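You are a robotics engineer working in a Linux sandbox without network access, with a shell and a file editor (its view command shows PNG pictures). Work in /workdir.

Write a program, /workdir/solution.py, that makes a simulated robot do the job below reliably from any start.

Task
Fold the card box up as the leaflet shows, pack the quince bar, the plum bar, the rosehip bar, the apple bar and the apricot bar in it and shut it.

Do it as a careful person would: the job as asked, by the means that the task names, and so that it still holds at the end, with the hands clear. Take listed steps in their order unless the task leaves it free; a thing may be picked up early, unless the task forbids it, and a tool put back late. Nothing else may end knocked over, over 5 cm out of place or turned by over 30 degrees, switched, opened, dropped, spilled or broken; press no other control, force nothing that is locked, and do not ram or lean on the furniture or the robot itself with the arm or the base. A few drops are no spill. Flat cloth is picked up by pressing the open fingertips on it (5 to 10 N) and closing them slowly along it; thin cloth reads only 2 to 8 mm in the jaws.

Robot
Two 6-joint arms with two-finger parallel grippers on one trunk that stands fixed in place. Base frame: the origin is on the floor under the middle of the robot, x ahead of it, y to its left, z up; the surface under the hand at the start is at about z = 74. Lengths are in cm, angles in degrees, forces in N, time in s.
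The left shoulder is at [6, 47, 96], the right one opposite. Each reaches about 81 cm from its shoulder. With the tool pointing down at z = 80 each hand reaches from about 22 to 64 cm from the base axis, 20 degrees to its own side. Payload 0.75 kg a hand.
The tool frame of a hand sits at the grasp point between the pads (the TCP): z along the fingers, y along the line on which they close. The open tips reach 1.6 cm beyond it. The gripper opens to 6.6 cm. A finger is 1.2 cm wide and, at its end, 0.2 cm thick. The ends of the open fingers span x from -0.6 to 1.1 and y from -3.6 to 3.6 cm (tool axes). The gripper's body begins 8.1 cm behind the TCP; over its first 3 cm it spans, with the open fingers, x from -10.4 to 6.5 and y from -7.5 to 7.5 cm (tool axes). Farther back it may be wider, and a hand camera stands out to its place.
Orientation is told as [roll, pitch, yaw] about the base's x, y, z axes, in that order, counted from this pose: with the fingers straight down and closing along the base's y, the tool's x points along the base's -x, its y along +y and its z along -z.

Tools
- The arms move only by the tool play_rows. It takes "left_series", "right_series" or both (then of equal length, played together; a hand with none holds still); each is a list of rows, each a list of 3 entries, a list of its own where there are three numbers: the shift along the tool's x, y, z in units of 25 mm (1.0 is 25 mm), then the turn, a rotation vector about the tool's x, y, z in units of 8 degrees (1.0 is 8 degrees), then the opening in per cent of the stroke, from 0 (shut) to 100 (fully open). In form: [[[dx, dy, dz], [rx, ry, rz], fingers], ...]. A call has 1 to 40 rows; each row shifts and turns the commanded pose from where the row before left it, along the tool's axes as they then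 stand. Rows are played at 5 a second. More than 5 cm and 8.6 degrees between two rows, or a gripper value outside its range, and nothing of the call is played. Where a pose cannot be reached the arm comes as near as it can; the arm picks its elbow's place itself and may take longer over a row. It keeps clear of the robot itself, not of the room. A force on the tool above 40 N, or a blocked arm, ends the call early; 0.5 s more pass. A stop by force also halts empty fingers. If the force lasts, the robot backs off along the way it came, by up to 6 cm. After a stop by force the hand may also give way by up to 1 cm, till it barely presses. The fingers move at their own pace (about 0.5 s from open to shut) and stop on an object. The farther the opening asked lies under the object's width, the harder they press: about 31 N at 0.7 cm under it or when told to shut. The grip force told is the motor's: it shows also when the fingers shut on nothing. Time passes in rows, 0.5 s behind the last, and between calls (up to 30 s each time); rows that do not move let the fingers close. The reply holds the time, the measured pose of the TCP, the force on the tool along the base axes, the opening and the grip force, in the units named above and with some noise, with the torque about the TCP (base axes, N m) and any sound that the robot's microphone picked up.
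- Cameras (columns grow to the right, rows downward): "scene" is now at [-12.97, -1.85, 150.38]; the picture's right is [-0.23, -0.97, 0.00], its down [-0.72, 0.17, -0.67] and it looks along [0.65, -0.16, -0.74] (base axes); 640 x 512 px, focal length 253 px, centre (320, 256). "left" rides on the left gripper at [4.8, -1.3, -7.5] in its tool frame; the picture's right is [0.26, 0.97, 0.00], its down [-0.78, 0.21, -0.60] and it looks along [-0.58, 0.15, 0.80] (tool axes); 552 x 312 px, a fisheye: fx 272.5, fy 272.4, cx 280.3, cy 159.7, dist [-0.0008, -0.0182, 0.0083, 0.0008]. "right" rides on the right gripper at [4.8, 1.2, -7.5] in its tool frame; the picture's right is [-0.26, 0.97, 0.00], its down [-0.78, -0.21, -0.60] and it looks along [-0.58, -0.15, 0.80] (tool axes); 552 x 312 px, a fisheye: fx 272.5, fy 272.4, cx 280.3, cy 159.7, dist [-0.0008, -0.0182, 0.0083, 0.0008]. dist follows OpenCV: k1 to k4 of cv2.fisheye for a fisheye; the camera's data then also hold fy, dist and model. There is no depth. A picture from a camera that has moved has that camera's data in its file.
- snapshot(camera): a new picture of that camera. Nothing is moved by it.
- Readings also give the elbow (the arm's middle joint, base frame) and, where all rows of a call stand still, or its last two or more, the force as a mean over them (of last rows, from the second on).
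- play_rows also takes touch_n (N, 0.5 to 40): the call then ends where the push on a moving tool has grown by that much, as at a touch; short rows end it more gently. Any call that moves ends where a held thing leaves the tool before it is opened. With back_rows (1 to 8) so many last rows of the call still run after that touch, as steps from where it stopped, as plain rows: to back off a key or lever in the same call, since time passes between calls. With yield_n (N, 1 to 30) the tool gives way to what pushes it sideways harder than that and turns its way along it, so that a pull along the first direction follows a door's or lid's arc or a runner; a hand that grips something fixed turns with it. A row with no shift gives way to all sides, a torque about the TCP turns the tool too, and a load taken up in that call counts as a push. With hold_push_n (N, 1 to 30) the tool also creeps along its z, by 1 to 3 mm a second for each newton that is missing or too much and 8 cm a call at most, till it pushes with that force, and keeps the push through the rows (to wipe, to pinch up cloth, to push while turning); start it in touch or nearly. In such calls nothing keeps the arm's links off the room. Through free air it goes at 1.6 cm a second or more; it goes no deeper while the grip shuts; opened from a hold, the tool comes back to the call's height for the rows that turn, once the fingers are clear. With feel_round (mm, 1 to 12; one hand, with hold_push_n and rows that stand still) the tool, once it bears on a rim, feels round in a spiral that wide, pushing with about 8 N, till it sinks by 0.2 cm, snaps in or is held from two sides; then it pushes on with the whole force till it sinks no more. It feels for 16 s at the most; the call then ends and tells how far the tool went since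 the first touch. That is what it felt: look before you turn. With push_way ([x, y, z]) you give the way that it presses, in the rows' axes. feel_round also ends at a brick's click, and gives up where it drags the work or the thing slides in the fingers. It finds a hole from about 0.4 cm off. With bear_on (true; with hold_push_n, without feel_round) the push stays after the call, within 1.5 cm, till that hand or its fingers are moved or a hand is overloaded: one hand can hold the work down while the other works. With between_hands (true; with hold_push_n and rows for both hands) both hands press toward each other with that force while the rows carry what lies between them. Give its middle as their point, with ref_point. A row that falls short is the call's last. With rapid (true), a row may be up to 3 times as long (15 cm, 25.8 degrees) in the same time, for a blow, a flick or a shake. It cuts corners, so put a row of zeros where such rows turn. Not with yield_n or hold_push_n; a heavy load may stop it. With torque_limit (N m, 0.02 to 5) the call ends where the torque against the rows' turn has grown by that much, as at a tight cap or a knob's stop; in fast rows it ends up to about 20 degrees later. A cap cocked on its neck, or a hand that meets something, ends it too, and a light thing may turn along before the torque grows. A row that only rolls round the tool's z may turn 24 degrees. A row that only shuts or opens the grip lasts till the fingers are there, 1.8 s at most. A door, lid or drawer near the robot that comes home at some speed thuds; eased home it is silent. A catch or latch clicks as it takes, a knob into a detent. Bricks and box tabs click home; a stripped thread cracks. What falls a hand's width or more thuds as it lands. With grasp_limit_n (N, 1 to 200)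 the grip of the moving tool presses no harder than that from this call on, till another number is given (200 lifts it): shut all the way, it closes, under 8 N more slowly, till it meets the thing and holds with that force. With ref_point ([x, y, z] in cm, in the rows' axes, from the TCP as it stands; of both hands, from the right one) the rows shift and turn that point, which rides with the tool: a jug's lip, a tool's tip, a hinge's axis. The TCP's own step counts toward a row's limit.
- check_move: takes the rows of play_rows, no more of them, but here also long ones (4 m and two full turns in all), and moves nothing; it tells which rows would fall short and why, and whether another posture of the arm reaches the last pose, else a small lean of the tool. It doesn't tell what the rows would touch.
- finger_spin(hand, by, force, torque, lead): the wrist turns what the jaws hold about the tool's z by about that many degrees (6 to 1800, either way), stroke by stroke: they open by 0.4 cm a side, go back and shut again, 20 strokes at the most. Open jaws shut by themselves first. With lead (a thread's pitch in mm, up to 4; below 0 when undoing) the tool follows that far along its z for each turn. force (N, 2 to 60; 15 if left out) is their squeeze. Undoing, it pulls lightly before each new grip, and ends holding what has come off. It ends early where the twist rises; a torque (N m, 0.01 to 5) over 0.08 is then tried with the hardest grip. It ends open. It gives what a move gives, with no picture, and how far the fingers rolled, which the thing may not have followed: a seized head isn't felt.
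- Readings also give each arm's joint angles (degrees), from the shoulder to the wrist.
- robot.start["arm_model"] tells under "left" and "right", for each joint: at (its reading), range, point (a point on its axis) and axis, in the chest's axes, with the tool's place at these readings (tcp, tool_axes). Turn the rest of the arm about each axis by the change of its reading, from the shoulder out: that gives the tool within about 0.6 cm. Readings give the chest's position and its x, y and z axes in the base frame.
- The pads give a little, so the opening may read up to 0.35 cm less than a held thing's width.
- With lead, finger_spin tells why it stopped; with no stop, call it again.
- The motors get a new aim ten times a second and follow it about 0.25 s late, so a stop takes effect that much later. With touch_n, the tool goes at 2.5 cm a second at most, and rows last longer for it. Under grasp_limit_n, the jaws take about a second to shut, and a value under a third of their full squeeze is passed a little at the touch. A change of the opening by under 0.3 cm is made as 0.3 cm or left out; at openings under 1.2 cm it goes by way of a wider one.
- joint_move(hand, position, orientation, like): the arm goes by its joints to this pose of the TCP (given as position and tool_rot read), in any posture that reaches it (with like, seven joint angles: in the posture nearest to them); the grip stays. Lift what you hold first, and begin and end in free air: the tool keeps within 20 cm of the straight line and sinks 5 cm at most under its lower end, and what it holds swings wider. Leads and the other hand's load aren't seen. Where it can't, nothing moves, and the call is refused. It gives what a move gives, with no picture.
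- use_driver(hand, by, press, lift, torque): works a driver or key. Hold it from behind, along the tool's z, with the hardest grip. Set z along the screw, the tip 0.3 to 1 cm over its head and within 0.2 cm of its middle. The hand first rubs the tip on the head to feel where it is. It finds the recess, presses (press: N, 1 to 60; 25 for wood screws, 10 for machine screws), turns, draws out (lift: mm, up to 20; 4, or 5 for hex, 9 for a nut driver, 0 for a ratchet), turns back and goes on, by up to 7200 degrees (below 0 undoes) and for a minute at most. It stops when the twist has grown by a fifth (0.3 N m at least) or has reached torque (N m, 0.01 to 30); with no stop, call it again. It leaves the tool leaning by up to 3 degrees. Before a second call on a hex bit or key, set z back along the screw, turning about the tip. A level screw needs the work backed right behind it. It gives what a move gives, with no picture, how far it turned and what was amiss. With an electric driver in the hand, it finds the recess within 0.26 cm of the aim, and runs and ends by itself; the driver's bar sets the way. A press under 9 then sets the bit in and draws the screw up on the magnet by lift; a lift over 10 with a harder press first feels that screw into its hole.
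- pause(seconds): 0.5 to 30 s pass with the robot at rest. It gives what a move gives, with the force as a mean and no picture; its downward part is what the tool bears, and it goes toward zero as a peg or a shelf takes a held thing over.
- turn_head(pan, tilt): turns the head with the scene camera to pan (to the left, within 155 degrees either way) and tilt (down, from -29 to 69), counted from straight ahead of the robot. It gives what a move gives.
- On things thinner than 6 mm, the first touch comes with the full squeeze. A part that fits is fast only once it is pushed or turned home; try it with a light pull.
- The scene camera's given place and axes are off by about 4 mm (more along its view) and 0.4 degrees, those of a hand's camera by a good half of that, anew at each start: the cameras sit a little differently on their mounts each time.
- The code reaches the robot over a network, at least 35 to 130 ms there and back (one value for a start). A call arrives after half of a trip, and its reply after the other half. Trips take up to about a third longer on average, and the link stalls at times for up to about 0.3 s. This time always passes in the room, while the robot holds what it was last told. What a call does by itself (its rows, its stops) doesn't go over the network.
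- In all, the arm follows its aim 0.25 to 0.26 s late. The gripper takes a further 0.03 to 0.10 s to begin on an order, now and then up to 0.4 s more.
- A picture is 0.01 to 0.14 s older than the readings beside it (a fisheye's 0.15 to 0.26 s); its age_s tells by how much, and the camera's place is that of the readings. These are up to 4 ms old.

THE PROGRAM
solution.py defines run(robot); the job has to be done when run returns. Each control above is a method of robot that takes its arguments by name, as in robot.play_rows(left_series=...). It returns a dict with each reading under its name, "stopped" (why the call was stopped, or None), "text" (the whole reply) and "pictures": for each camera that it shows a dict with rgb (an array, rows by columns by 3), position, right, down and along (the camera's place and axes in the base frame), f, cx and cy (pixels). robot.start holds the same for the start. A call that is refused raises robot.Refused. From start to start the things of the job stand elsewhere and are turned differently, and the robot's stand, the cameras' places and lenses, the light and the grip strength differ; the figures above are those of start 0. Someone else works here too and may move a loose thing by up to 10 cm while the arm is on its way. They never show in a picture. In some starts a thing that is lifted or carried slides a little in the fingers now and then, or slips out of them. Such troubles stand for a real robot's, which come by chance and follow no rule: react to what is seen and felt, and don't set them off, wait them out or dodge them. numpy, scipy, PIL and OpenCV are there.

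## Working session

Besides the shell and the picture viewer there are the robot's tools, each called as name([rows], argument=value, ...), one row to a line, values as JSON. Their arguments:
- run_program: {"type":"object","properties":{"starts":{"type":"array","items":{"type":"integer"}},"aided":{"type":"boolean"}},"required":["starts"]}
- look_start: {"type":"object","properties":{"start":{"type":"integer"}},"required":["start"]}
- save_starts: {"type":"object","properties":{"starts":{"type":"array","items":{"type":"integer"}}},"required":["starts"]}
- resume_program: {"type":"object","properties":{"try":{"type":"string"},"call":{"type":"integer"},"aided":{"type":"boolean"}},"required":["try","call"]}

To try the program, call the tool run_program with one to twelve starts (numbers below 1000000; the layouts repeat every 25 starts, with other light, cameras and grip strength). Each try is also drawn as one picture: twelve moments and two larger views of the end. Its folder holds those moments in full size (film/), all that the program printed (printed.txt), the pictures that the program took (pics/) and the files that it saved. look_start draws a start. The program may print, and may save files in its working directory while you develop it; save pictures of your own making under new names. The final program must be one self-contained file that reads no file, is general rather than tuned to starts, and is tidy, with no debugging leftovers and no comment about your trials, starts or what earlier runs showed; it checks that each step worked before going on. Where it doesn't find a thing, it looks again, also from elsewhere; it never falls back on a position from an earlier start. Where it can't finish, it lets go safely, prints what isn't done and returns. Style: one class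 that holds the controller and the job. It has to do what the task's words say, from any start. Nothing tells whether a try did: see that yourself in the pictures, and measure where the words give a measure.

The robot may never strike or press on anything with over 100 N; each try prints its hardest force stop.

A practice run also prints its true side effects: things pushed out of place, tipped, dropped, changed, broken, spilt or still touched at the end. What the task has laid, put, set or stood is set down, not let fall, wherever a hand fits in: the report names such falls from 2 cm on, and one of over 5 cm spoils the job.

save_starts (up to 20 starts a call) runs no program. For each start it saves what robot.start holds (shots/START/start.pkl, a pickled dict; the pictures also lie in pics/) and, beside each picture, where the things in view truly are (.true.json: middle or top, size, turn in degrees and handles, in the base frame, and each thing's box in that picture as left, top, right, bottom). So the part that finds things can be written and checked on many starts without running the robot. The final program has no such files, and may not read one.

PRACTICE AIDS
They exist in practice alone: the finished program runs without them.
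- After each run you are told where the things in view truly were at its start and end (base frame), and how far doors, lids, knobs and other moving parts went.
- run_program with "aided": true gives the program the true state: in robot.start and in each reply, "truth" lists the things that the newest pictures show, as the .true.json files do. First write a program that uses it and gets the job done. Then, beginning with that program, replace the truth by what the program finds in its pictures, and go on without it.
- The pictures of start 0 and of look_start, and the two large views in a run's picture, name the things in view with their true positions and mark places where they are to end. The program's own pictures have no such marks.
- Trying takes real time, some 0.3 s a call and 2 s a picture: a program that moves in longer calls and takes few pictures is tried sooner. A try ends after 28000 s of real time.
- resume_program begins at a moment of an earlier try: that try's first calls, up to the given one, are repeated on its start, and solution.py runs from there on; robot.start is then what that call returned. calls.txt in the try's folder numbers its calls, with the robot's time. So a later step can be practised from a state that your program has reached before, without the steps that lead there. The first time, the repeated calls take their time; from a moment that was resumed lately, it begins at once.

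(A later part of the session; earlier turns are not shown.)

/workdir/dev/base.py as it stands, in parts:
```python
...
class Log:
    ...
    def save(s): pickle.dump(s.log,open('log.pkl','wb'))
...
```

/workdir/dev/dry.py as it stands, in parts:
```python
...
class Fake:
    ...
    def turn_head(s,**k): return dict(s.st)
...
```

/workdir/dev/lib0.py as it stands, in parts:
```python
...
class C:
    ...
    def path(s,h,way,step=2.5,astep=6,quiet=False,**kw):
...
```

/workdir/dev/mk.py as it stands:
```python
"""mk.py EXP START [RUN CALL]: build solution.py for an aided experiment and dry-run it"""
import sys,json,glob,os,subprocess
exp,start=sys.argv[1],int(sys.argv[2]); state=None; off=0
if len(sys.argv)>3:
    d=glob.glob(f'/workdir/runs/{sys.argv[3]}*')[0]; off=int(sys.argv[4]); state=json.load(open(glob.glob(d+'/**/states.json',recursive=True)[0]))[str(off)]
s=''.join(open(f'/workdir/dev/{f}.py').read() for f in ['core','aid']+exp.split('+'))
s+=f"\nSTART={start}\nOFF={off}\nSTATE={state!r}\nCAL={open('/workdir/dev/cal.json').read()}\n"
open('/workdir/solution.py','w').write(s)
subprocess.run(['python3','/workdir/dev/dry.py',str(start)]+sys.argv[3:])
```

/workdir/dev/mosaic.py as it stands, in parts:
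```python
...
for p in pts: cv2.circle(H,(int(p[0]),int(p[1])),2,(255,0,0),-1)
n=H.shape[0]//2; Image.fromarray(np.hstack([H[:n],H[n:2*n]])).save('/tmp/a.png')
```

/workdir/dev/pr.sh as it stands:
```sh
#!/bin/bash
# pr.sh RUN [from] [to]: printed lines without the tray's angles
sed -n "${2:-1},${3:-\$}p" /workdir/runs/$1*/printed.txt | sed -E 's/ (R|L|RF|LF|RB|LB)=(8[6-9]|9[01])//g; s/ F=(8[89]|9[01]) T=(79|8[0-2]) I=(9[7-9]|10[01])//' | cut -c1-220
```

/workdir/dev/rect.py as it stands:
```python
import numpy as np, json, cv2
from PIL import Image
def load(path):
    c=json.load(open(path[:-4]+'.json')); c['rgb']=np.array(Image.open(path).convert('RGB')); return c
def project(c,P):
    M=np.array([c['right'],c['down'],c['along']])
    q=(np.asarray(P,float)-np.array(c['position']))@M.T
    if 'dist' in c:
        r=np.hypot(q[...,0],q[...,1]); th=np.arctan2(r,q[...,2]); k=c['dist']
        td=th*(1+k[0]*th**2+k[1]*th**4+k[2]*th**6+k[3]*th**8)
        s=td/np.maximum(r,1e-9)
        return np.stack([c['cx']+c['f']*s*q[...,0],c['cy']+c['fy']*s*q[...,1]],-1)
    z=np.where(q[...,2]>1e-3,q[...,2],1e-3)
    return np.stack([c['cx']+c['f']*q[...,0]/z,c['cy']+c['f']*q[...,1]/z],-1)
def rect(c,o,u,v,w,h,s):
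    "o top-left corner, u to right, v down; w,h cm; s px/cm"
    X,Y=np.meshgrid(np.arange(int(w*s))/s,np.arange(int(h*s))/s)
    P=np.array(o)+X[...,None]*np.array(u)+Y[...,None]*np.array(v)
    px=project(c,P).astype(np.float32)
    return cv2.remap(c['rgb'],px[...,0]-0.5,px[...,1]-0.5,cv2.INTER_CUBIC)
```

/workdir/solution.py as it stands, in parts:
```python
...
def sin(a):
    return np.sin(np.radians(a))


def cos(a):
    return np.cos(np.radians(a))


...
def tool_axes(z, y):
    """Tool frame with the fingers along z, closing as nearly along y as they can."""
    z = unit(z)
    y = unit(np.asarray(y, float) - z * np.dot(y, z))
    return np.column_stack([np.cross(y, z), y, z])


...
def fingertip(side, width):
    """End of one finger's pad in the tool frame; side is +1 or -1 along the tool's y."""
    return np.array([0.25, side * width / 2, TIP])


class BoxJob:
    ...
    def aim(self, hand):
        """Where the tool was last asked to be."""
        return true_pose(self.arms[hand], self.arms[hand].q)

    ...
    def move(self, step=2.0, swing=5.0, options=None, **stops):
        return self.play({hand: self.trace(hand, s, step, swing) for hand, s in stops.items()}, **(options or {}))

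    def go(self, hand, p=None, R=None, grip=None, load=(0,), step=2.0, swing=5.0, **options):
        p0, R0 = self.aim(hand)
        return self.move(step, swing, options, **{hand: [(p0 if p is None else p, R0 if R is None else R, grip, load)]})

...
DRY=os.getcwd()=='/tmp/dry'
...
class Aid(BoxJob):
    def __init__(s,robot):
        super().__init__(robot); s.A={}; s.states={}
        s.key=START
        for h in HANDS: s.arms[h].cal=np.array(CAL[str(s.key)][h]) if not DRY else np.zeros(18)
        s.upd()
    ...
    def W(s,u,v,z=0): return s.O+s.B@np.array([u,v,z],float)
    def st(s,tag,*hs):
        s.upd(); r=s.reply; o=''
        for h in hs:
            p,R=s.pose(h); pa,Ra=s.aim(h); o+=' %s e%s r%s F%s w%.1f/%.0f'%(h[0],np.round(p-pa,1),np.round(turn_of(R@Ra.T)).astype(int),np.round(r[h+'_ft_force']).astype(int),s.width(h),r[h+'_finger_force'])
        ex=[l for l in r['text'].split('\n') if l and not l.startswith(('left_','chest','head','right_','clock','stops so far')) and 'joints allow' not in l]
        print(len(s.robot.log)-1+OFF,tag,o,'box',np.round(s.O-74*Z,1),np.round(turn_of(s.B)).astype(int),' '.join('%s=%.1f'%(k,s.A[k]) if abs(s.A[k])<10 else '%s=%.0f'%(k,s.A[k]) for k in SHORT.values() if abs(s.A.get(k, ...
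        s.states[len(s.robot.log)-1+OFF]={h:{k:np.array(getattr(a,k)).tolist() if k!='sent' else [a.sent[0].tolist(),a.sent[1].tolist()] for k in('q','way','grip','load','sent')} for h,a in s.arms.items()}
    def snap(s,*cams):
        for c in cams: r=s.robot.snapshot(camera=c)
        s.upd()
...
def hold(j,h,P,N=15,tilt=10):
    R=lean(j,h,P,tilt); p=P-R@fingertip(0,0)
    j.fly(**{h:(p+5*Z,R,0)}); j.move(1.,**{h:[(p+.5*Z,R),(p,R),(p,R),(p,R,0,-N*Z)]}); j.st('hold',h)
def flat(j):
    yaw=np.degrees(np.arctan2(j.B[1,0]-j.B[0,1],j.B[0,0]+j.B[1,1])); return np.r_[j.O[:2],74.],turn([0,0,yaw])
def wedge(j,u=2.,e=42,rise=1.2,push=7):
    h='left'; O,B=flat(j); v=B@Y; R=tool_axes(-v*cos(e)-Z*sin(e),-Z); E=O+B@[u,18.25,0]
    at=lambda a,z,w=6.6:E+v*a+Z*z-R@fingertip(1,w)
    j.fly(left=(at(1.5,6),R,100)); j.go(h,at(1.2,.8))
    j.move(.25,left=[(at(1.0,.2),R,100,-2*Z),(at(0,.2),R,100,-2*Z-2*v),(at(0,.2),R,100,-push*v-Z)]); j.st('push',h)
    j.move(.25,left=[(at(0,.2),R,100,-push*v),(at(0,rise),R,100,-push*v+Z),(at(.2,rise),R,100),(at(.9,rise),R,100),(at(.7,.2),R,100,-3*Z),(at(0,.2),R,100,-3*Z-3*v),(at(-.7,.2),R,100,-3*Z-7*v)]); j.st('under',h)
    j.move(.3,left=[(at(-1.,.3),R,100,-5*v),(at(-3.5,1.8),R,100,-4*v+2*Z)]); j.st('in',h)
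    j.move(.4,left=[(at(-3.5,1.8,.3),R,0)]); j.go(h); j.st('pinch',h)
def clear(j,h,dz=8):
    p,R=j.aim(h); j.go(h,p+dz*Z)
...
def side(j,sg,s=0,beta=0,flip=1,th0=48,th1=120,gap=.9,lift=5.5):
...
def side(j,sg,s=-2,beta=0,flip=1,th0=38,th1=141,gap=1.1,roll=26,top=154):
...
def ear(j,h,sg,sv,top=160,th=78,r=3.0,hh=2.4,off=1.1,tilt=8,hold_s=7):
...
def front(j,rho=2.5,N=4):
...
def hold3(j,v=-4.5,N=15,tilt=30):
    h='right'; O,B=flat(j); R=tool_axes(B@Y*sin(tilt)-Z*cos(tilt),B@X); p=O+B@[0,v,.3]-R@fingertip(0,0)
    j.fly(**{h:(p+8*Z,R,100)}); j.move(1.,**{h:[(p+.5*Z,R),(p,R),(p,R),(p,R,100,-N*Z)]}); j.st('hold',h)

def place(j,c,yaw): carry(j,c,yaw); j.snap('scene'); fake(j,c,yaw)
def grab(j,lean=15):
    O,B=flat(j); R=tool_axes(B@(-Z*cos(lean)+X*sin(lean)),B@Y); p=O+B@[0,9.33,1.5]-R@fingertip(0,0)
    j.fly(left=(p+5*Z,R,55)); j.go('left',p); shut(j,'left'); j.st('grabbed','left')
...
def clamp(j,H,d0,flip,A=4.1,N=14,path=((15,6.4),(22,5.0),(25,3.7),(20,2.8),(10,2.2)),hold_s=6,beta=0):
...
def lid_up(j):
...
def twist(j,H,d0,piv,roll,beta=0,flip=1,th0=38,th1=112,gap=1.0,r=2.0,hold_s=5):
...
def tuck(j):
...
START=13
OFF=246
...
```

View /workdir/start0/pics/000_scene.png

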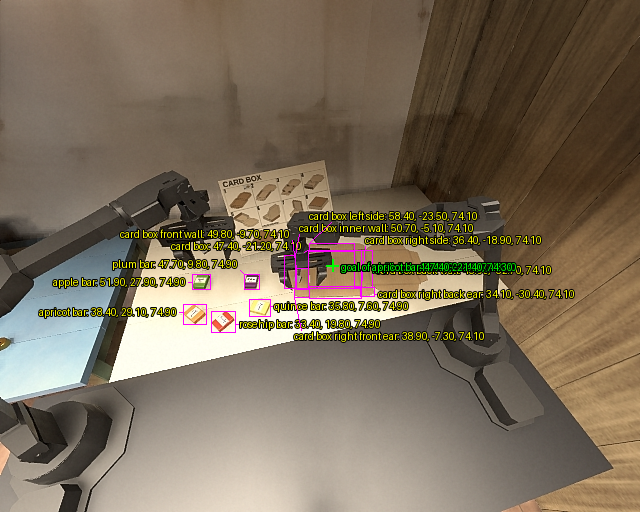

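```bash
cd /workdir; cat > dev/h1.py <<'E'
def lock(j):
    j.snap('scene'); h='left'; O,B=flat(j); v=B@Y
    def at(y,z,phi,w):
        R=tool_axes(-v*sin(phi)-Z*cos(phi),v*cos(phi)-Z*sin(phi)); return O+B@[0,y,z]-R@fingertip(1,w),R
    p,R=j.aim(h); j.go(h,p-8*Z)
    j.go(h,grip=40); j.move(.5,left=[(*at(9.85,1.1,0,2.6),40,-2*Z)]); j.st('low',h)
    j.go(h,grip=0,load=-3*v); j.st('shut',h)
    for k in range(3):
        j.move(1,3,left=[(*at(9.85,1.1,9,1.3),0,-3*v)]); j.st('up',h)
        j.move(1,3,left=[(*at(9.85,1.1,-3,1.3),0,-3*v)]); j.st('down',h)
        if j.A['I']+j.A['T']+j.A['F']>264: break
    j.go(h,grip=50); clear(j,h); j.snap('scene'); j.st('clear')
def main(j):
    j.robot.turn_head(pan=-15,tilt=52); j.snap('scene')
    hold(j,'right',j.W(1,0,.3)); wedge(j,u=1); clear(j,'right'); j.st('handle','left'); j.snap('scene')
    place(j,(41,-17),-5); side(j,-1,flip=-1,beta=-8,th1=136); j.snap('scene')
    place(j,(36,-19),-15); side(j,1,flip=1,beta=-8,th1=136); j.snap('scene')
    place(j,(35,-21.5),-10); ear(j,1,1,87,1); j.snap('scene'); ear(j,1,-1,87,1)
    place(j,(42,-17),0); ear(j,-1,1,87,-1); j.snap('scene'); ear(j,-1,-1,87,-1); j.snap('scene')
    place(j,(37,-8),-5); hold3(j,-2.5,20); j.snap('scene')
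    front(j); lock(j)
    j.go('right'); clear(j,'right',14); grab(j); place(j,(36,-4),10)
    twist(j,(-8.71,-23),(-1,0),(11.9,0),20,beta=-10,flip=-1,th1=118)
    twist(j,(0,-32.1),(0,-1),(0,9.82),10,0,1,th1=138)
    clamp(j,(0,-32.1),(0,-1),1)
    place(j,(40,-4),-18)
    twist(j,(8.71,-23),(1,0),(-10.3,0),20,beta=-10,flip=1,th1=120)
    place(j,(35,-1.5),-5); lid_up(j); j.snap('scene','right'); j.st('lid up')
    place(j,(35,-7),-10); tuck(j)
E
python3 dev/mk.py model+ops+ops2+ops3+ops4+ops5+ops6+h1 17
sed -i 's/^START=17$/START=17/' solution.py
python3 - <<'E'
s=open('/workdir/solution.py').read()
s=s.replace("s.key=START","s.key=START if DRY else {39:17,46:6,40:13}[int(round([t for t in robot.start['truth'] if t['name']=='card box'][0]['centre'][0]))]")
s=s.replace("print(len(s.robot.log)-1+OFF,tag,o,","(print if tag in ('pinch','handle','held','free','arc270','clear','down','lid up','N8','later','pressed','raised') else (lambda *a:print(*a,file=open('all.txt','a'))))(len(s.robot.log)-1+OFF,tag,o[:0],")
open('/workdir/solution.py','w').write(s)
E
```

```text
dry ok 113 lines {'right': 56.2, 'rightq5': 12, 'left': 57.6, 'leftq5': 20}
  WARN hands @main:605/ear:461 0.5
  WARN hands @ear:461/shut:372 0.6
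  WARN hands @main:605/ear:470 0.6
  WARN hands @main:605/ear:473 1.6
  WARN hands @main:605/ear:476 0.3
  WARN hands @ear:476/clear:351 1.1
  WARN hands @main:608/lock:594 1.8
  WARN hands @main:608/lock:596 1.7
  WARN far left @main:608/lock:597 -0.0
  WARN hands @main:608/lock:597 1.7
  WARN hands @main:608/lock:599 1.7
  WARN far left @lock:599/clear:351 -0.6
  WARN hands @main:609/clear:351 1.1
```

run_program(starts=[17,6], aided=true)

```text
start 17: the program ran to its end; ended at 433 s after 210 calls; force stops 1, the hardest at 40 N; side effects: lt box inner is still touched; picture: runs/058_start17/film.png
truly, at the start (base frame, cm): card box middle [39.1, -7.8, 74.1], turned -157.0 degrees; quince bar middle [28.5, 38.4, 74.9], turned 13.0 degrees; card box inside top [39.2, -8.0, 74.3], turned -157.0 degrees; plum bar middle [28.1, 20.6, 74.9], turned 16.0 degrees; rosehip bar middle [50.7, 30.2, 74.9], turned 154.0 degrees; apple bar middle [39.4, 19.3, 74.9], turned 113.0 degrees; apricot bar middle [51.6, 16.4, 74.9], turned 176.0 degrees; card box right side middle [28.8, -12.1, 74.1], turned to 0.0 degrees (shut 90.0, open 0.0); card box front wall middle [34.6, 3.0, 74.1], turned to -0.0 degrees (shut 90.0, open 0.0); card box right front ear middle [24.2, -1.1, 74.1], turned to 0.0 degrees (shut 90.0, open 0.0); card box wall top middle [33.7, 5.2, 74.1], turned to 0.0 degrees (shut 90.0, open 0.0); card box inner wall middle [32.8, 7.4, 74.1], turned to 0.0 degrees (shut 90.0, open 0.0); card box back wall middle [43.6, -18.7, 74.1], turned to -0.0 degrees (shut 90.0, open 0.0); card box left side middle [49.5, -3.5, 74.1], turned to 0.0 degrees (shut 90.0, open 0.0); card box right back ear middle [33.2, -22.9, 74.1], turned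 to 0.0 degrees (shut 90.0, open 0.0); card box left front ear middle [44.9, 7.4, 74.1], turned to 0.0 degrees (shut 90.0, open 0.0)
truly, at the end (base frame, cm): card box middle [35.0, -5.6, 74.2], turned 171.0 degrees; quince bar middle [28.5, 38.4, 74.9], turned 13.0 degrees; card box inside top [35.0, -5.8, 74.3], turned 171.0 degrees; plum bar middle [28.1, 20.6, 74.9], turned 16.0 degrees; rosehip bar middle [50.7, 30.2, 74.9], turned 154.0 degrees; apple bar middle [39.4, 19.3, 74.9], turned 113.0 degrees; apricot bar middle [51.6, 16.4, 74.9], turned 176.0 degrees; card box inner wall middle [37.2, 8.4, 76.7], turned to 41.8 degrees (shut 90.0, open 0.0); card box wall top middle [37.2, 8.2, 74.4], turned to 48.3 degrees (shut 90.0, open 0.0); card box front wall middle [36.8, 5.9, 74.1], turned to -0.1 degrees (shut 90.0, open 0.0); card box right front ear middle [29.8, 4.4, 76.3], turned to 96.2 degrees (shut 90.0, open 0.0); card box left front ear middle [43.1, 2.5, 76.4], turned to 91.1 degrees (shut 90.0, open 0.0); card box left lid wing middle [41.5, -30.2, 74.2], turned to 1.4 degrees (shut 90.0, open 0.0); card box right side middle [25.8, -4.2, 76.2], turned to 86.5 degrees (shut 90.0, open 0.0); card box left side middle [44.2, -7.1, 76.2], turned to 85.4 degrees (shut 90.0, open 0.0); card box lid flap middle [29.7, -38.9, 74.2], turned to 0.1 degrees (shut 90.0, open 0.0)
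truly, parts that move: card box right side turns from 90 (shut) to 0 (open) degrees: 0 at the start, 0 to 147.7 on the way, 86.5 at the end; card box front wall turns from 90 (shut) to 0 (open) degrees: -0 at the start, -14.6 to 91 on the way, -0.1 at the end; card box right front ear turns from 90 (shut) to 0 (open) degrees: 0 at the start, -27.8 to 162.2 on the way, 96.2 at the end; card box wall top turns from 90 (shut) to 0 (open) degrees: 0 at the start, 0 to 103.1 on the way, 48.3 at the end; card box inner wall turns from 90 (shut) to 0 (open) degrees: 0 at the start, 0 to 61.3 on the way, 41.8 at the end; card box back wall turns from 90 (shut) to 0 (open) degrees: -0 at the start, -2 to 7.2 on the way, -0.2 at the end; card box left side turns from 90 (shut) to 0 (open) degrees: 0 at the start, 0 to 144.3 on the way, 85.4 at the end; card box right back ear turns from 90 (shut) to 0 (open) degrees: 0 at the start, -27.8 to 152 on the way, 87.9 at the end
expect [ 34.5 -18.6   5.8] [ -4. -26. -15.]
40 down  box [ 35.4 -18.6   0. ] [  0   0 -16] R=78 L=83 RF=-13 LF=-13 RB=-12 LB=1.3 F=15 T=12 I=13
47 held  box [ 35.2 -19.    0. ] [  0   0 -16] R=78 L=144 RF=-13 LF=-19 RB=-12 LB=-19 F=16 T=12 I=13
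50 free  box [ 35.2 -19.    0. ] [  0   0 -16] R=78 L=74 RF=-13 LF=-11 RB=-12 LB=-5.7 F=15 T=12 I=13
56 pinch  box [ 35.1 -21.4   0.2] [ -1   0 -10] R=78 L=84 RF=-13 LF=-14 RB=-12 LB=-5.7 F=17 T=12 I=12 B=-1.0
63 free  box [ 35.2 -21.5   0.1] [  0   0 -10] R=78 L=86 RF=-13 LF=88 RB=-12 LB=-5.7 F=13 T=13 I=14 B=0.4
67 pinch  box [ 35.1 -21.4   0. ] [  0   0 -10] R=78 L=86 RF=-13 LF=88 RB=-12 F=14 T=13 I=13 LW=0.4
73 free  box [ 35.2 -21.5   0.1] [  0   0 -10] R=78 L=86 RF=-13 LF=88 RB=-12 LB=87 F=14 T=13 I=14 LW=0.4
78 pinch  box [ 41.8 -16.9   0.1] [ 0  0 -1] R=84 L=86 RF=-14 LF=88 RB=-12 LB=87 F=15 T=13 I=13 LW=0.4
85 free  box [ 41.8 -17.    0.1] [ 1  0 -1] R=88 L=86 RF=87 LF=88 RB=-12 LB=87 F=15 T=13 I=13 B=1.0 LW=0.4
89 pinch  box [ 41.8 -17.    0. ] [ 0  0 -1] R=87 L=86 RF=87 LF=88 RB=0.4 LB=87 F=15 T=13 I=13 B=0.3 RW=1.4 LW=0.4
95 free  box [ 41.7 -17.    0.1] [ 0  0 -1] R=86 L=86 RF=87 LF=88 RB=88 LB=87 F=14 T=13 I=13 RW=1.4 LW=0.4
102 raised  box [37.  -7.9  0. ] [ 0  0 -5] R=86 L=86 RF=87 LF=88 RB=88 LB=87 F=58 T=13 I=12 RW=1.4 LW=0.4
113 arc270  box [37.  -7.8  0. ] [ 0  0 -5] R=86 L=91 RF=90 LF=90 RB=88 LB=87 F=88 T=97 I=60 RW=1.4 LW=0.4
126 down  box [37.1 -8.3  0. ] [ 0  0 -6] R=88 L=92 RF=161 LF=160 RB=88 LB=87 F=51 T=77 I=47 RW=1.4 LW=0.4
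128 down  box [37.1 -8.3  0. ] [ 0  0 -6] R=88 L=92 RF=162 LF=162 RB=88 LB=87 F=52 T=76 I=47 RW=1.4 LW=0.4
130 down  box [37.1 -8.3  0. ] [ 0  0 -6] R=88 L=92 RF=162 LF=162 RB=88 LB=87 F=53 T=76 I=47 RW=1.4 LW=0.4
133 clear  box [37.  -7.8  0. ] [ 0  0 -5] R=86 L=86 RF=96 LF=162 RB=88 LB=87 F=41 T=56 I=33 RW=1.4 LW=0.4
152 free  box [37.  -7.4  0. ] [ 0  0 10] R=86 L=86 RF=96 LF=91 RB=88 LB=87 T=57 I=49 RW=1.3 LW=0.4
167 free  box [37.  -7.4  0.1] [ 0  0 10] R=86 L=86 RF=96 LF=91 RB=88 LB=87 T=64 I=47 RW=1.3 LW=1.4
174 held  box [37.  -7.4  0.1] [ 0  0 10] R=86 L=86 RF=96 LF=91 RB=88 LB=87 T=64 I=47 RW=1.3 LW=1.4
176 free  box [37.  -7.4  0.1] [ 0  0 10] R=86 L=86 RF=96 LF=91 RB=88 LB=87 T=64 I=47 RW=1.3 LW=1.4
190 free  box [40.  -5.   0.1] [  0   0 -18] R=86 L=86 RF=96 LF=91 RB=88 LB=87 T=47 I=41 RW=1.3 LW=1.4
207 lid up  box [35.5 -2.   0.1] [ 0  0 -5] R=86 L=85 RF=96 LF=91 RB=88 LB=87 T=36 I=50 RW=1.3 LW=1.4
FAILED the right hand cannot reach [ 39.5 -31.4  86.7]

start 6: the program ran to its end; ended at 471 s after 248 calls; force stops 1, the hardest at 40 N; side effects: none; picture: runs/058_start6/film.png
truly, at the start (base frame, cm): card box middle [45.7, -14.3, 74.1], turned 165.0 degrees; quince bar middle [50.3, 14.4, 74.9], turned 70.0 degrees; card box inside top [45.6, -14.4, 74.3], turned 165.0 degrees; plum bar middle [60.4, 19.0, 74.9], turned 74.0 degrees; rosehip bar middle [29.9, 17.6, 74.9], turned 21.0 degrees; apple bar middle [42.2, 38.0, 74.9], turned 73.0 degrees; apricot bar middle [38.0, 12.3, 74.9], turned -17.0 degrees; card box right side middle [34.8, -11.4, 74.1], turned to 0.0 degrees (shut 90.0, open 0.0); card box right front ear middle [37.9, 0.1, 74.1], turned to 0.0 degrees (shut 90.0, open 0.0); card box front wall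 middle [48.7, -2.9, 74.1], turned to -0.0 degrees (shut 90.0, open 0.0); card box wall top middle [49.3, -0.6, 74.1], turned to 0.0 degrees (shut 90.0, open 0.0); card box right back ear middle [31.9, -22.7, 74.1], turned to 0.0 degrees (shut 90.0, open 0.0); card box inner wall middle [49.9, 1.6, 74.1], turned to 0.0 degrees (shut 90.0, open 0.0); card box back wall middle [42.7, -25.6, 74.1], turned to -0.0 degrees (shut 90.0, open 0.0); card box left side middle [56.5, -17.2, 74.1], turned to 0.0 degrees (shut 90.0, open 0.0); card box left front ear middle [59.6, -5.7, 74.1], turned to 0.0 degrees (shut 90.0, open 0.0)
truly, at the end (base frame, cm): card box middle [35.1, -1.1, 74.2], turned 174.0 degrees; quince bar middle [50.3, 14.4, 74.9], turned 70.0 degrees; card box inside top [35.1, -1.2, 74.3], turned 174.0 degrees; plum bar middle [60.4, 19.0, 74.9], turned 74.0 degrees; rosehip bar middle [29.9, 17.6, 74.9], turned 21.0 degrees; apple bar middle [42.2, 38.0, 74.9], turned 73.0 degrees; apricot bar middle [43.1, 12.8, 74.9], turned -6.0 degrees; card box left side middle [44.4, -2.0, 76.2], turned to 84.7 degrees (shut 90.0, open 0.0); card box left front ear middle [42.8, 7.9, 76.5], turned to 80.7 degrees (shut 90.0, open 0.0); card box inner wall middle [36.3, 10.9, 79.4], turned to 27.4 degrees (shut 90.0, open 0.0); card box right side middle [25.9, -0.2, 76.2], turned to 87.6 degrees (shut 90.0, open 0.0); card box right front ear middle [29.4, 8.9, 76.4], turned to 89.4 degrees (shut 90.0, open 0.0); card box wall top middle [36.3, 11.7, 77.2], turned to 43.4 degrees (shut 90.0, open 0.0); card box front wall middle [36.2, 10.1, 75.6], turned to 40.9 degrees (shut 90.0, open 0.0); card box left back ear middle [41.1, -11.1, 76.4], turned to 87.4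 degrees (shut 90.0, open 0.0); card box right back ear middle [27.3, -9.7, 76.3], turned to 88.3 degrees (shut 90.0, open 0.0)
truly, parts that move: card box right side turns from 90 (shut) to 0 (open) degrees: 0 at the start, 0 to 147.8 on the way, 87.6 at the end; card box right front ear turns from 90 (shut) to 0 (open) degrees: 0 at the start, -28.5 to 151.8 on the way, 89.4 at the end; card box front wall turns from 90 (shut) to 0 (open) degrees: -0 at the start, -15 to 91 on the way, 40.9 at the end; card box wall top turns from 90 (shut) to 0 (open) degrees: 0 at the start, 0 to 97.6 on the way, 43.4 at the end; card box right back ear turns from 90 (shut) to 0 (open) degrees: 0 at the start, -27.8 to 152.2 on the way, 88.3 at the end; card box inner wall turns from 90 (shut) to 0 (open) degrees: 0 at the start, -0.1 to 62.1 on the way, 27.4 at the end; card box back wall turns from 90 (shut) to 0 (open) degrees: -0 at the start, -2 to 7.9 on the way, 0 at the end; card box left side turns from 90 (shut) to 0 (open) degrees: 0 at the start, 0 to 144.7 on the way, 84.7 at the end
 -10] R=81 L=83 RF=-16 LF=-16 RB=-12 LB=-5.5 F=23 T=9.4 I=9.3 B=-1.4
63 free  box [ 35.4 -21.6   0.1] [ 0  0 -8] R=81 L=85 RF=-15 LF=86 RB=-12 LB=-5.5 F=18 T=12 I=12
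67 pinch  box [ 35.2 -21.6   0.1] [ 0  0 -9] R=81 L=86 RF=-15 LF=86 RB=-12 LB=-0.3 F=18 T=12 I=12 LW=0.3
73 free  box [ 35.4 -21.5   0.1] [ 0  0 -9] R=81 L=86 RF=-14 LF=86 RB=-12 LB=88 F=17 T=12 I=12 LW=0.3
78 pinch  box [ 41.9 -17.    0.1] [ 0 -1 -1] R=85 L=86 RF=-15 LF=86 RB=-11 LB=88 F=18 T=12 I=11 B=0.3 LW=0.3
85 free  box [ 41.7 -17.2   0.1] [ 1  0 -1] R=88 L=86 RF=88 LF=86 RB=-11 LB=88 F=17 T=12 I=11 B=0.9 LW=0.3
89 pinch  box [ 41.7 -17.2   0.1] [ 1  0 -1] R=86 L=86 RF=88 LF=86 LB=88 F=17 T=12 I=11 B=0.4 RW=0.6 LW=0.3
95 free  box [ 41.8 -17.2   0. ] [ 0  0 -1] R=87 L=86 RF=88 LF=86 RB=88 LB=88 F=17 T=12 I=12 B=0.3 RW=0.6 LW=0.3
102 raised  box [36.9 -7.9  0. ] [ 0  0 -4] R=87 L=86 RF=88 LF=86 RB=88 LB=88 F=65 T=10 I=9.3 RW=0.6 LW=1.4
113 arc270  box [36.9 -7.9  0. ] [ 0  0 -4] R=90 L=90 RF=90 LF=90 RB=88 LB=88 F=88 T=97 I=61 RW=0.6 LW=1.4
126 down  box [36.9 -8.   0. ] [ 0  0 -4] R=88 L=86 RF=90 LF=89 RB=88 LB=88 F=38 T=55 I=33 RW=0.6 LW=1.4
128 down  box [36.9 -7.9  0. ] [ 0  0 -4] R=88 L=86 RF=90 LF=89 RB=88 LB=88 F=38 T=49 I=30 RW=0.6 LW=1.4
130 down  box [36.9 -7.9  0. ] [ 0  0 -4] R=88 L=86 RF=90 LF=89 RB=88 LB=88 F=38 T=48 I=30 RW=0.6 LW=1.4
133 clear  box [36.9 -7.9  0. ] [ 0  0 -4] R=88 L=86 RF=90 LF=89 RB=88 LB=88 F=38 T=43 I=27 RW=0.6 LW=1.4
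152 free  box [35.  -5.1  0.1] [ 0  0 -2] R=88 L=85 RF=90 LF=89 RB=88 LB=88 F=32 T=43 I=28 RW=0.6 LW=1.4
167 free  box [34.3 -3.7  0.1] [ 0  0 -7] R=88 L=85 RF=90 LF=89 RB=88 LB=88 F=38 T=43 I=28 RW=0.6 LW=1.4
174 held  box [34.4 -3.4  0. ] [ 0  0 -7] R=88 L=85 RF=90 LF=89 RB=88 LB=88 F=39 T=43 I=28 RW=0.6 LW=1.4
176 free  box [34.5 -3.   0.1] [ 0  0 -7] R=88 L=85 RF=90 LF=89 RB=88 LB=88 F=42 T=44 I=28 RW=0.6 LW=1.4
190 free  box [34.5 -3.   0. ] [ 0  0 -7] R=88 L=85 RF=90 LF=88 RB=88 LB=87 F=42 T=44 I=28 RW=0.6 LW=1.4
207 lid up  box [35.1 -1.1  0.1] [ 0  0 -6] R=88 L=85 RF=89 LF=81 RB=88 LB=87 F=41 T=43 I=27 RW=0.6 LW=1.4
229 N8  box [35.1 -1.1  0.1] [ 0  0 -6] R=88 L=85 RF=89 LF=81 RB=88 LB=87 F=41 T=43 I=27 RW=0.6 LW=1.4
241 pressed  box [35.1 -1.1  0.1] [ 0  0 -6] R=88 L=85 RF=89 LF=81 RB=88 LB=87 F=41 T=43 I=27 RW=0.6 LW=1.4
245 free  box [35.1 -1.1  0.1] [ 0  0 -6] R=88 L=85 RF=89 LF=81 RB=88 LB=87 F=41 T=43 I=27 RW=0.6 LW=1.4
248 later  box [35.1 -1.1  0.1] [ 0  0 -6] R=88 L=85 RF=89 LF=81 RB=88 LB=87 F=41 T=43 I=27 RW=0.6 LW=1.4
```

```bash
cd /workdir; cat runs/050*/off; echo; dev/pr.sh 050; echo ----; dev/pr.sh 048 | tail -14; echo ---; for r in 058_start17 058_start6; do grep -E '^(11[0-9]|12[0-6]) ' runs/$r/all.txt | cut -c1-200; done
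```

```text
113
116 low  l e[ 0.2 -0.2  0.2] r[0 0 0] F[-10  15   5] w2.7/2 box [36.9 -9.9  0. ] [ 0  0 -5] F=88 T=96 I=53
117 shut  l e[ 0.2 -0.   0.1] r[0 0 0] F[-1  8  7] w2.0/30 box [36.9 -9.9  0. ] [ 0  0 -5] F=90 T=86 I=74
118 up  l e[ 0.2 -0.2  0.1] r[-1  0  0] F[ 11 -10  -2] w1.1/32 box [36.9 -9.9  0. ] [ 0  0 -5] F=90 T=70 I=107
119 down  l e[ 0.2 -0.1  0.1] r[-1  1  0] F[-12  25   6] w0.8/25 box [36.9 -9.9  0. ] [ 0  0 -5] F=91 T=74 I=106
120 up  l e[ 0.2 -0.2 -0. ] r[0 0 0] F[ 14 -13   0] w1.0/31 box [36.9 -9.9  0. ] [ 0  0 -5] F=90 T=74 I=106
121 down  l e[ 0.2 -0.1  0. ] r[-1  1  1] F[-12  24   6] w0.8/25 box [36.9 -9.9  0. ] [ 0  0 -5] heard: click, click
122 open  l e[-0.3 -0.6 -0.1] r[0 0 0] F[-4  8  3] w3.4/0 box [36.9 -9.9  0. ] [ 0  0 -5]
125 clear  box [36.9 -9.9  0. ] [ 0  0 -5]
----
97 carried  l e[ 0.3 -0.4  0.3] r[0 0 0] F[-5  4  6] w0.2/32 box [ 36.9 -10.    0.2] [ 1  0 -5] F=15 T=12 I=12 B=0.9 RW=0.3 LW=0.3
100 hold  r e[0.2 0.4 0.2] r[ 0 -1  1] F[-1 -1 23] w6.6/0 box [ 36.9 -10.    0. ] [ 0  0 -5] F=19 T=11 I=11 RW=0.3 LW=1.4
102 raised  l e[ 0.3  0.1 -0.1] r[0 0 0] F[-9 14  1] w0.2/33 box [36.9 -9.9  0. ] [ 0  0 -5] F=60 T=12 I=12 RW=0.3 LW=1.4
106 under  l e[ 0.1 -0.5  0.3] r[0 0 0] F[-8  7  4] w0.0/26 box [36.9 -9.9  0. ] [ 0  0 -5] F=32 T=1.2 I=1.3 RW=0.3 LW=1.4
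107 up  l e[ 0.1 -0.2 -0. ] r[0 0 0] F[-9 12  2] w0.0/26 box [36.9 -9.9  0. ] [ 0  0 -5] F=84 T=5.4 I=4.4 RW=0.3 LW=1.4
108 arc120  l e[ 0.  -0.4  0. ] r[0 1 0] F[-9 15  4] w1.8/0 box [36.9 -9.9  0. ] [ 0  0 -5] RF=93 LF=93 F=91 T=18 I=12 RW=0.3 LW=1.4
109 arc150  l e[ 0.  -0.4  0.2] r[-1  0  0] F[-7 12  6] w3.5/0 box [36.9 -9.9  0. ] [ 0  0 -5] RF=95 LF=96 F=91 T=43 I=13 RW=0.3 LW=1.4
110 arc180  l e[ 0.1 -0.2 -0. ] r[0 0 0] F[-8 11  4] w5.1/1 box [36.9 -9.9  0. ] [ 0  0 -5] F=86 T=80 I=12 RW=0.3 LW=1.4
111 arc210  l e[ 0.1 -0.3  0.4] r[0 0 0] F[-11  13   8] w4.0/0 box [36.9 -9.9  0. ] [ 0  0 -5] F=84 T=94 I=17 RW=0.3 LW=1.4
112 arc240  l e[ 0.1 -0.4  0.3] r[0 0 0] F[ 3 -6  8] w2.5/3 box [36.9 -9.9  0. ] [ 0  0 -5] F=88 T=98 I=42 RW=0.3 LW=1.4
113 arc270  l e[ 0.1 -0.5  0.4] r[-1  0  0] F[  8 -15   1] w1.7/24 box [36.9 -9.9  0. ] [ 0  0 -5] F=88 T=96 I=61 RW=0.3 LW=1.4
116 squeeze  l e[ 0.1 -0.5  0.4] r[-1  0  0] F[  9 -14   0] w1.7/23 box [36.9 -9.9  0. ] [ 0  0 -5] F=88 T=96 I=61 RW=0.3 LW=1.4
118 open  l e[ 0.1 -0.5  0.4] r[-1  0  0] F[  9 -14  -1] w2.7/1 box [36.9 -9.9  0. ] [ 0  0 -5] F=88 T=94 I=54 RW=0.3 LW=1.4
121 end  box [36.9 -9.9  0. ] [ 0  0 -5] F=50 T=55 I=33 RW=0.3 LW=1.4
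---
110 arc180  box [37.  -7.8  0. ] [ 0  0 -5] R=86 L=87 RF=94 LF=96 RB=88 LB=87 F=90 T=77 I=12 RW=1.4 LW=0.4
111 arc210  box [37.  -7.8  0. ] [ 0  0 -5] R=86 L=91 RF=91 LF=93 RB=88 LB=87 F=88 T=97 I=14 RW=1.4 LW=0.4
112 arc240  box [37.  -7.8  0. ] [ 0  0 -5] R=86 L=92 RF=89 LF=91 RB=88 LB=87 F=88 T=96 I=39 RW=1.4 LW=0.4
116 squeeze  box [37.  -7.8  0. ] [ 0  0 -5] R=86 L=91 RF=90 LF=90 RB=88 LB=87 F=88 T=97 I=61 RW=1.4 LW=0.4
118 open  box [37.  -7.8  0. ] [ 0  0 -5] R=86 L=91 RF=89 LF=90 RB=88 LB=87 F=88 T=97 I=55 RW=1.4 LW=0.4
123 low  box [37.1 -8.   0. ] [ 0  0 -5] R=88 L=90 RF=94 LF=94 RB=88 LB=87 F=41 T=88 I=35 RW=1.4 LW=0.4 stopped in row 2 (left hand): the force on the tool passed its limit at 40 N (the readings are f
124 shut  box [37.1 -8.   0. ] [ 0  0 -5] R=88 L=87 RF=101 LF=103 RB=88 LB=87 F=39 T=84 I=41 RW=1.4 LW=0.4
125 up  box [37.1 -8.   0. ] [ 0  0 -5] R=88 L=91 RF=155 LF=153 RB=88 LB=87 F=50 T=77 I=47 RW=1.4 LW=0.4
110 arc180  box [36.9 -7.9  0. ] [ 0  0 -4] R=87 L=86 RF=92 LF=96 RB=88 LB=88 F=89 T=74 I=13 RW=0.6 LW=1.4
111 arc210  box [36.9 -7.9  0. ] [ 0  0 -4] R=90 L=91 RF=90 LF=92 RB=88 LB=88 F=86 T=95 I=15 RW=0.6 LW=1.4
112 arc240  box [36.9 -7.9  0. ] [ 0  0 -4] R=90 L=90 RF=90 LF=90 RB=88 LB=88 F=88 T=98 I=40 RW=0.6 LW=1.4
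116 squeeze  box [36.9 -7.9  0. ] [ 0  0 -4] R=90 L=90 RF=90 LF=90 RB=88 LB=88 F=88 T=96 I=61 RW=0.6 LW=1.4
118 open  box [36.9 -7.9  0. ] [ 0  0 -4] R=90 L=90 RF=89 LF=89 RB=88 LB=88 F=88 T=94 I=55 RW=0.6 LW=1.4
123 low  box [37.  -8.1  0. ] [ 0  0 -5] R=88 L=90 RF=92 LF=92 RB=88 LB=88 F=40 T=88 I=35 RW=0.6 LW=1.4 stopped in row 2 (left hand): the force on the tool passed its limit at 40 N (the readings are f
124 shut  box [37.  -8.1  0. ] [ 0  0 -5] R=88 L=87 RF=100 LF=102 RB=88 LB=88 F=36 T=84 I=42 RW=0.6 LW=1.4
125 up  box [36.9 -8.   0. ] [ 0  0 -4] R=88 L=86 RF=90 LF=89 RB=88 LB=88 F=24 T=80 I=46 RW=0.6 LW=1.4
```

```bash
cd /workdir
python3 - <<'E'
import sys; sys.path.insert(0,'dev')
from rect import *
T=[]
for n in range(25):
    c=load(f'shots/{n}/pics/000_scene.png'); im=rect(c,(85,55,74),(0,-1,0),(-1,0,0),130,72,2.6); cv2.putText(im,str(n),(2,14),0,.5,(0,255,0),1); T.append(im)
Image.fromarray(np.vstack([np.hstack(T[i*5:i*5+5]) for i in range(5)])).save('/tmp/a.png')
E
```

```text
(no output)
```

View /tmp/a.png

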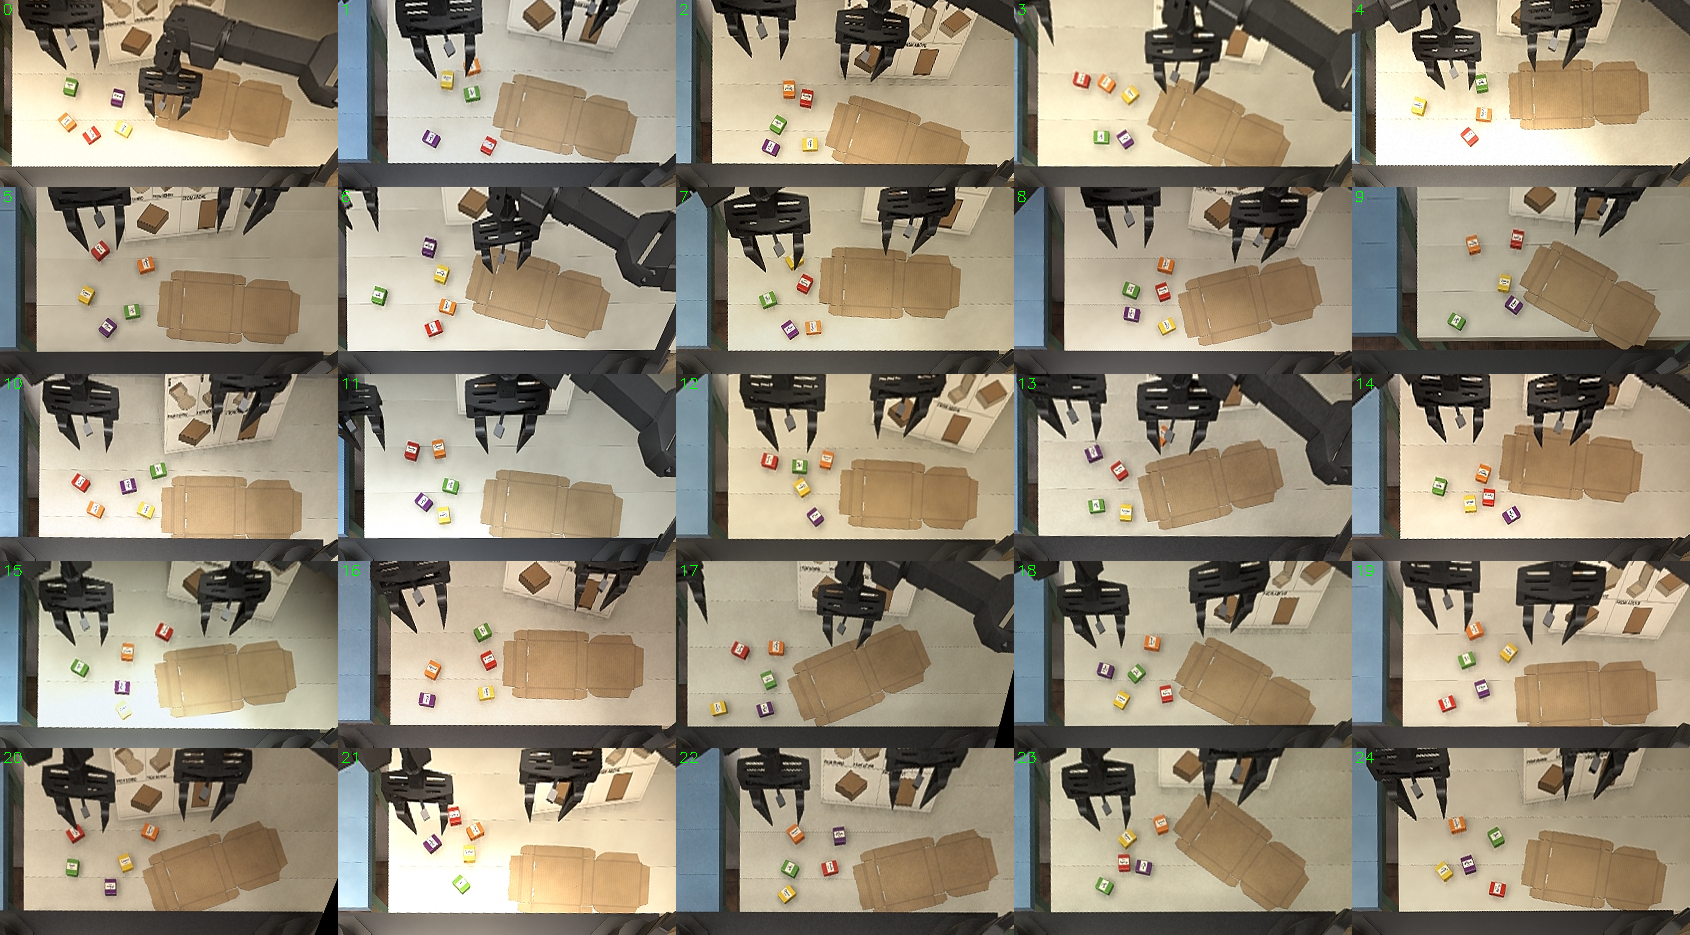

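```bash
cd /workdir; python3 - <<'E'
import sys,glob; sys.path.insert(0,'dev')
from rect import *
fs=sorted(glob.glob('runs/058_start17/pics/*scene.png'))[1:13]+sorted(glob.glob('runs/055_start13/pics/*scene.png'))[1:9]+sorted(glob.glob('runs/057_start13/pics/*scene.png'))[-12::3]
T=[]
for f in fs:
    c=load(f); p=project(c,np.array([38,-14,76.])).astype(int); im=cv2.resize(c['rgb'][p[1]-70:p[1]+60,p[0]-100:p[0]+100],None,fx=2,fy=2,interpolation=cv2.INTER_CUBIC); cv2.putText(im,f[5:8]+f[-14:-10],(2,14),0,.5,(0,255,0),1); T.append(im)
T=T[:24]
Image.fromarray(np.vstack([np.hstack(T[i*4:i*4+4]) for i in range(len(T)//4)])).save('/tmp/a.png')
E
```

```text
(no output)
```

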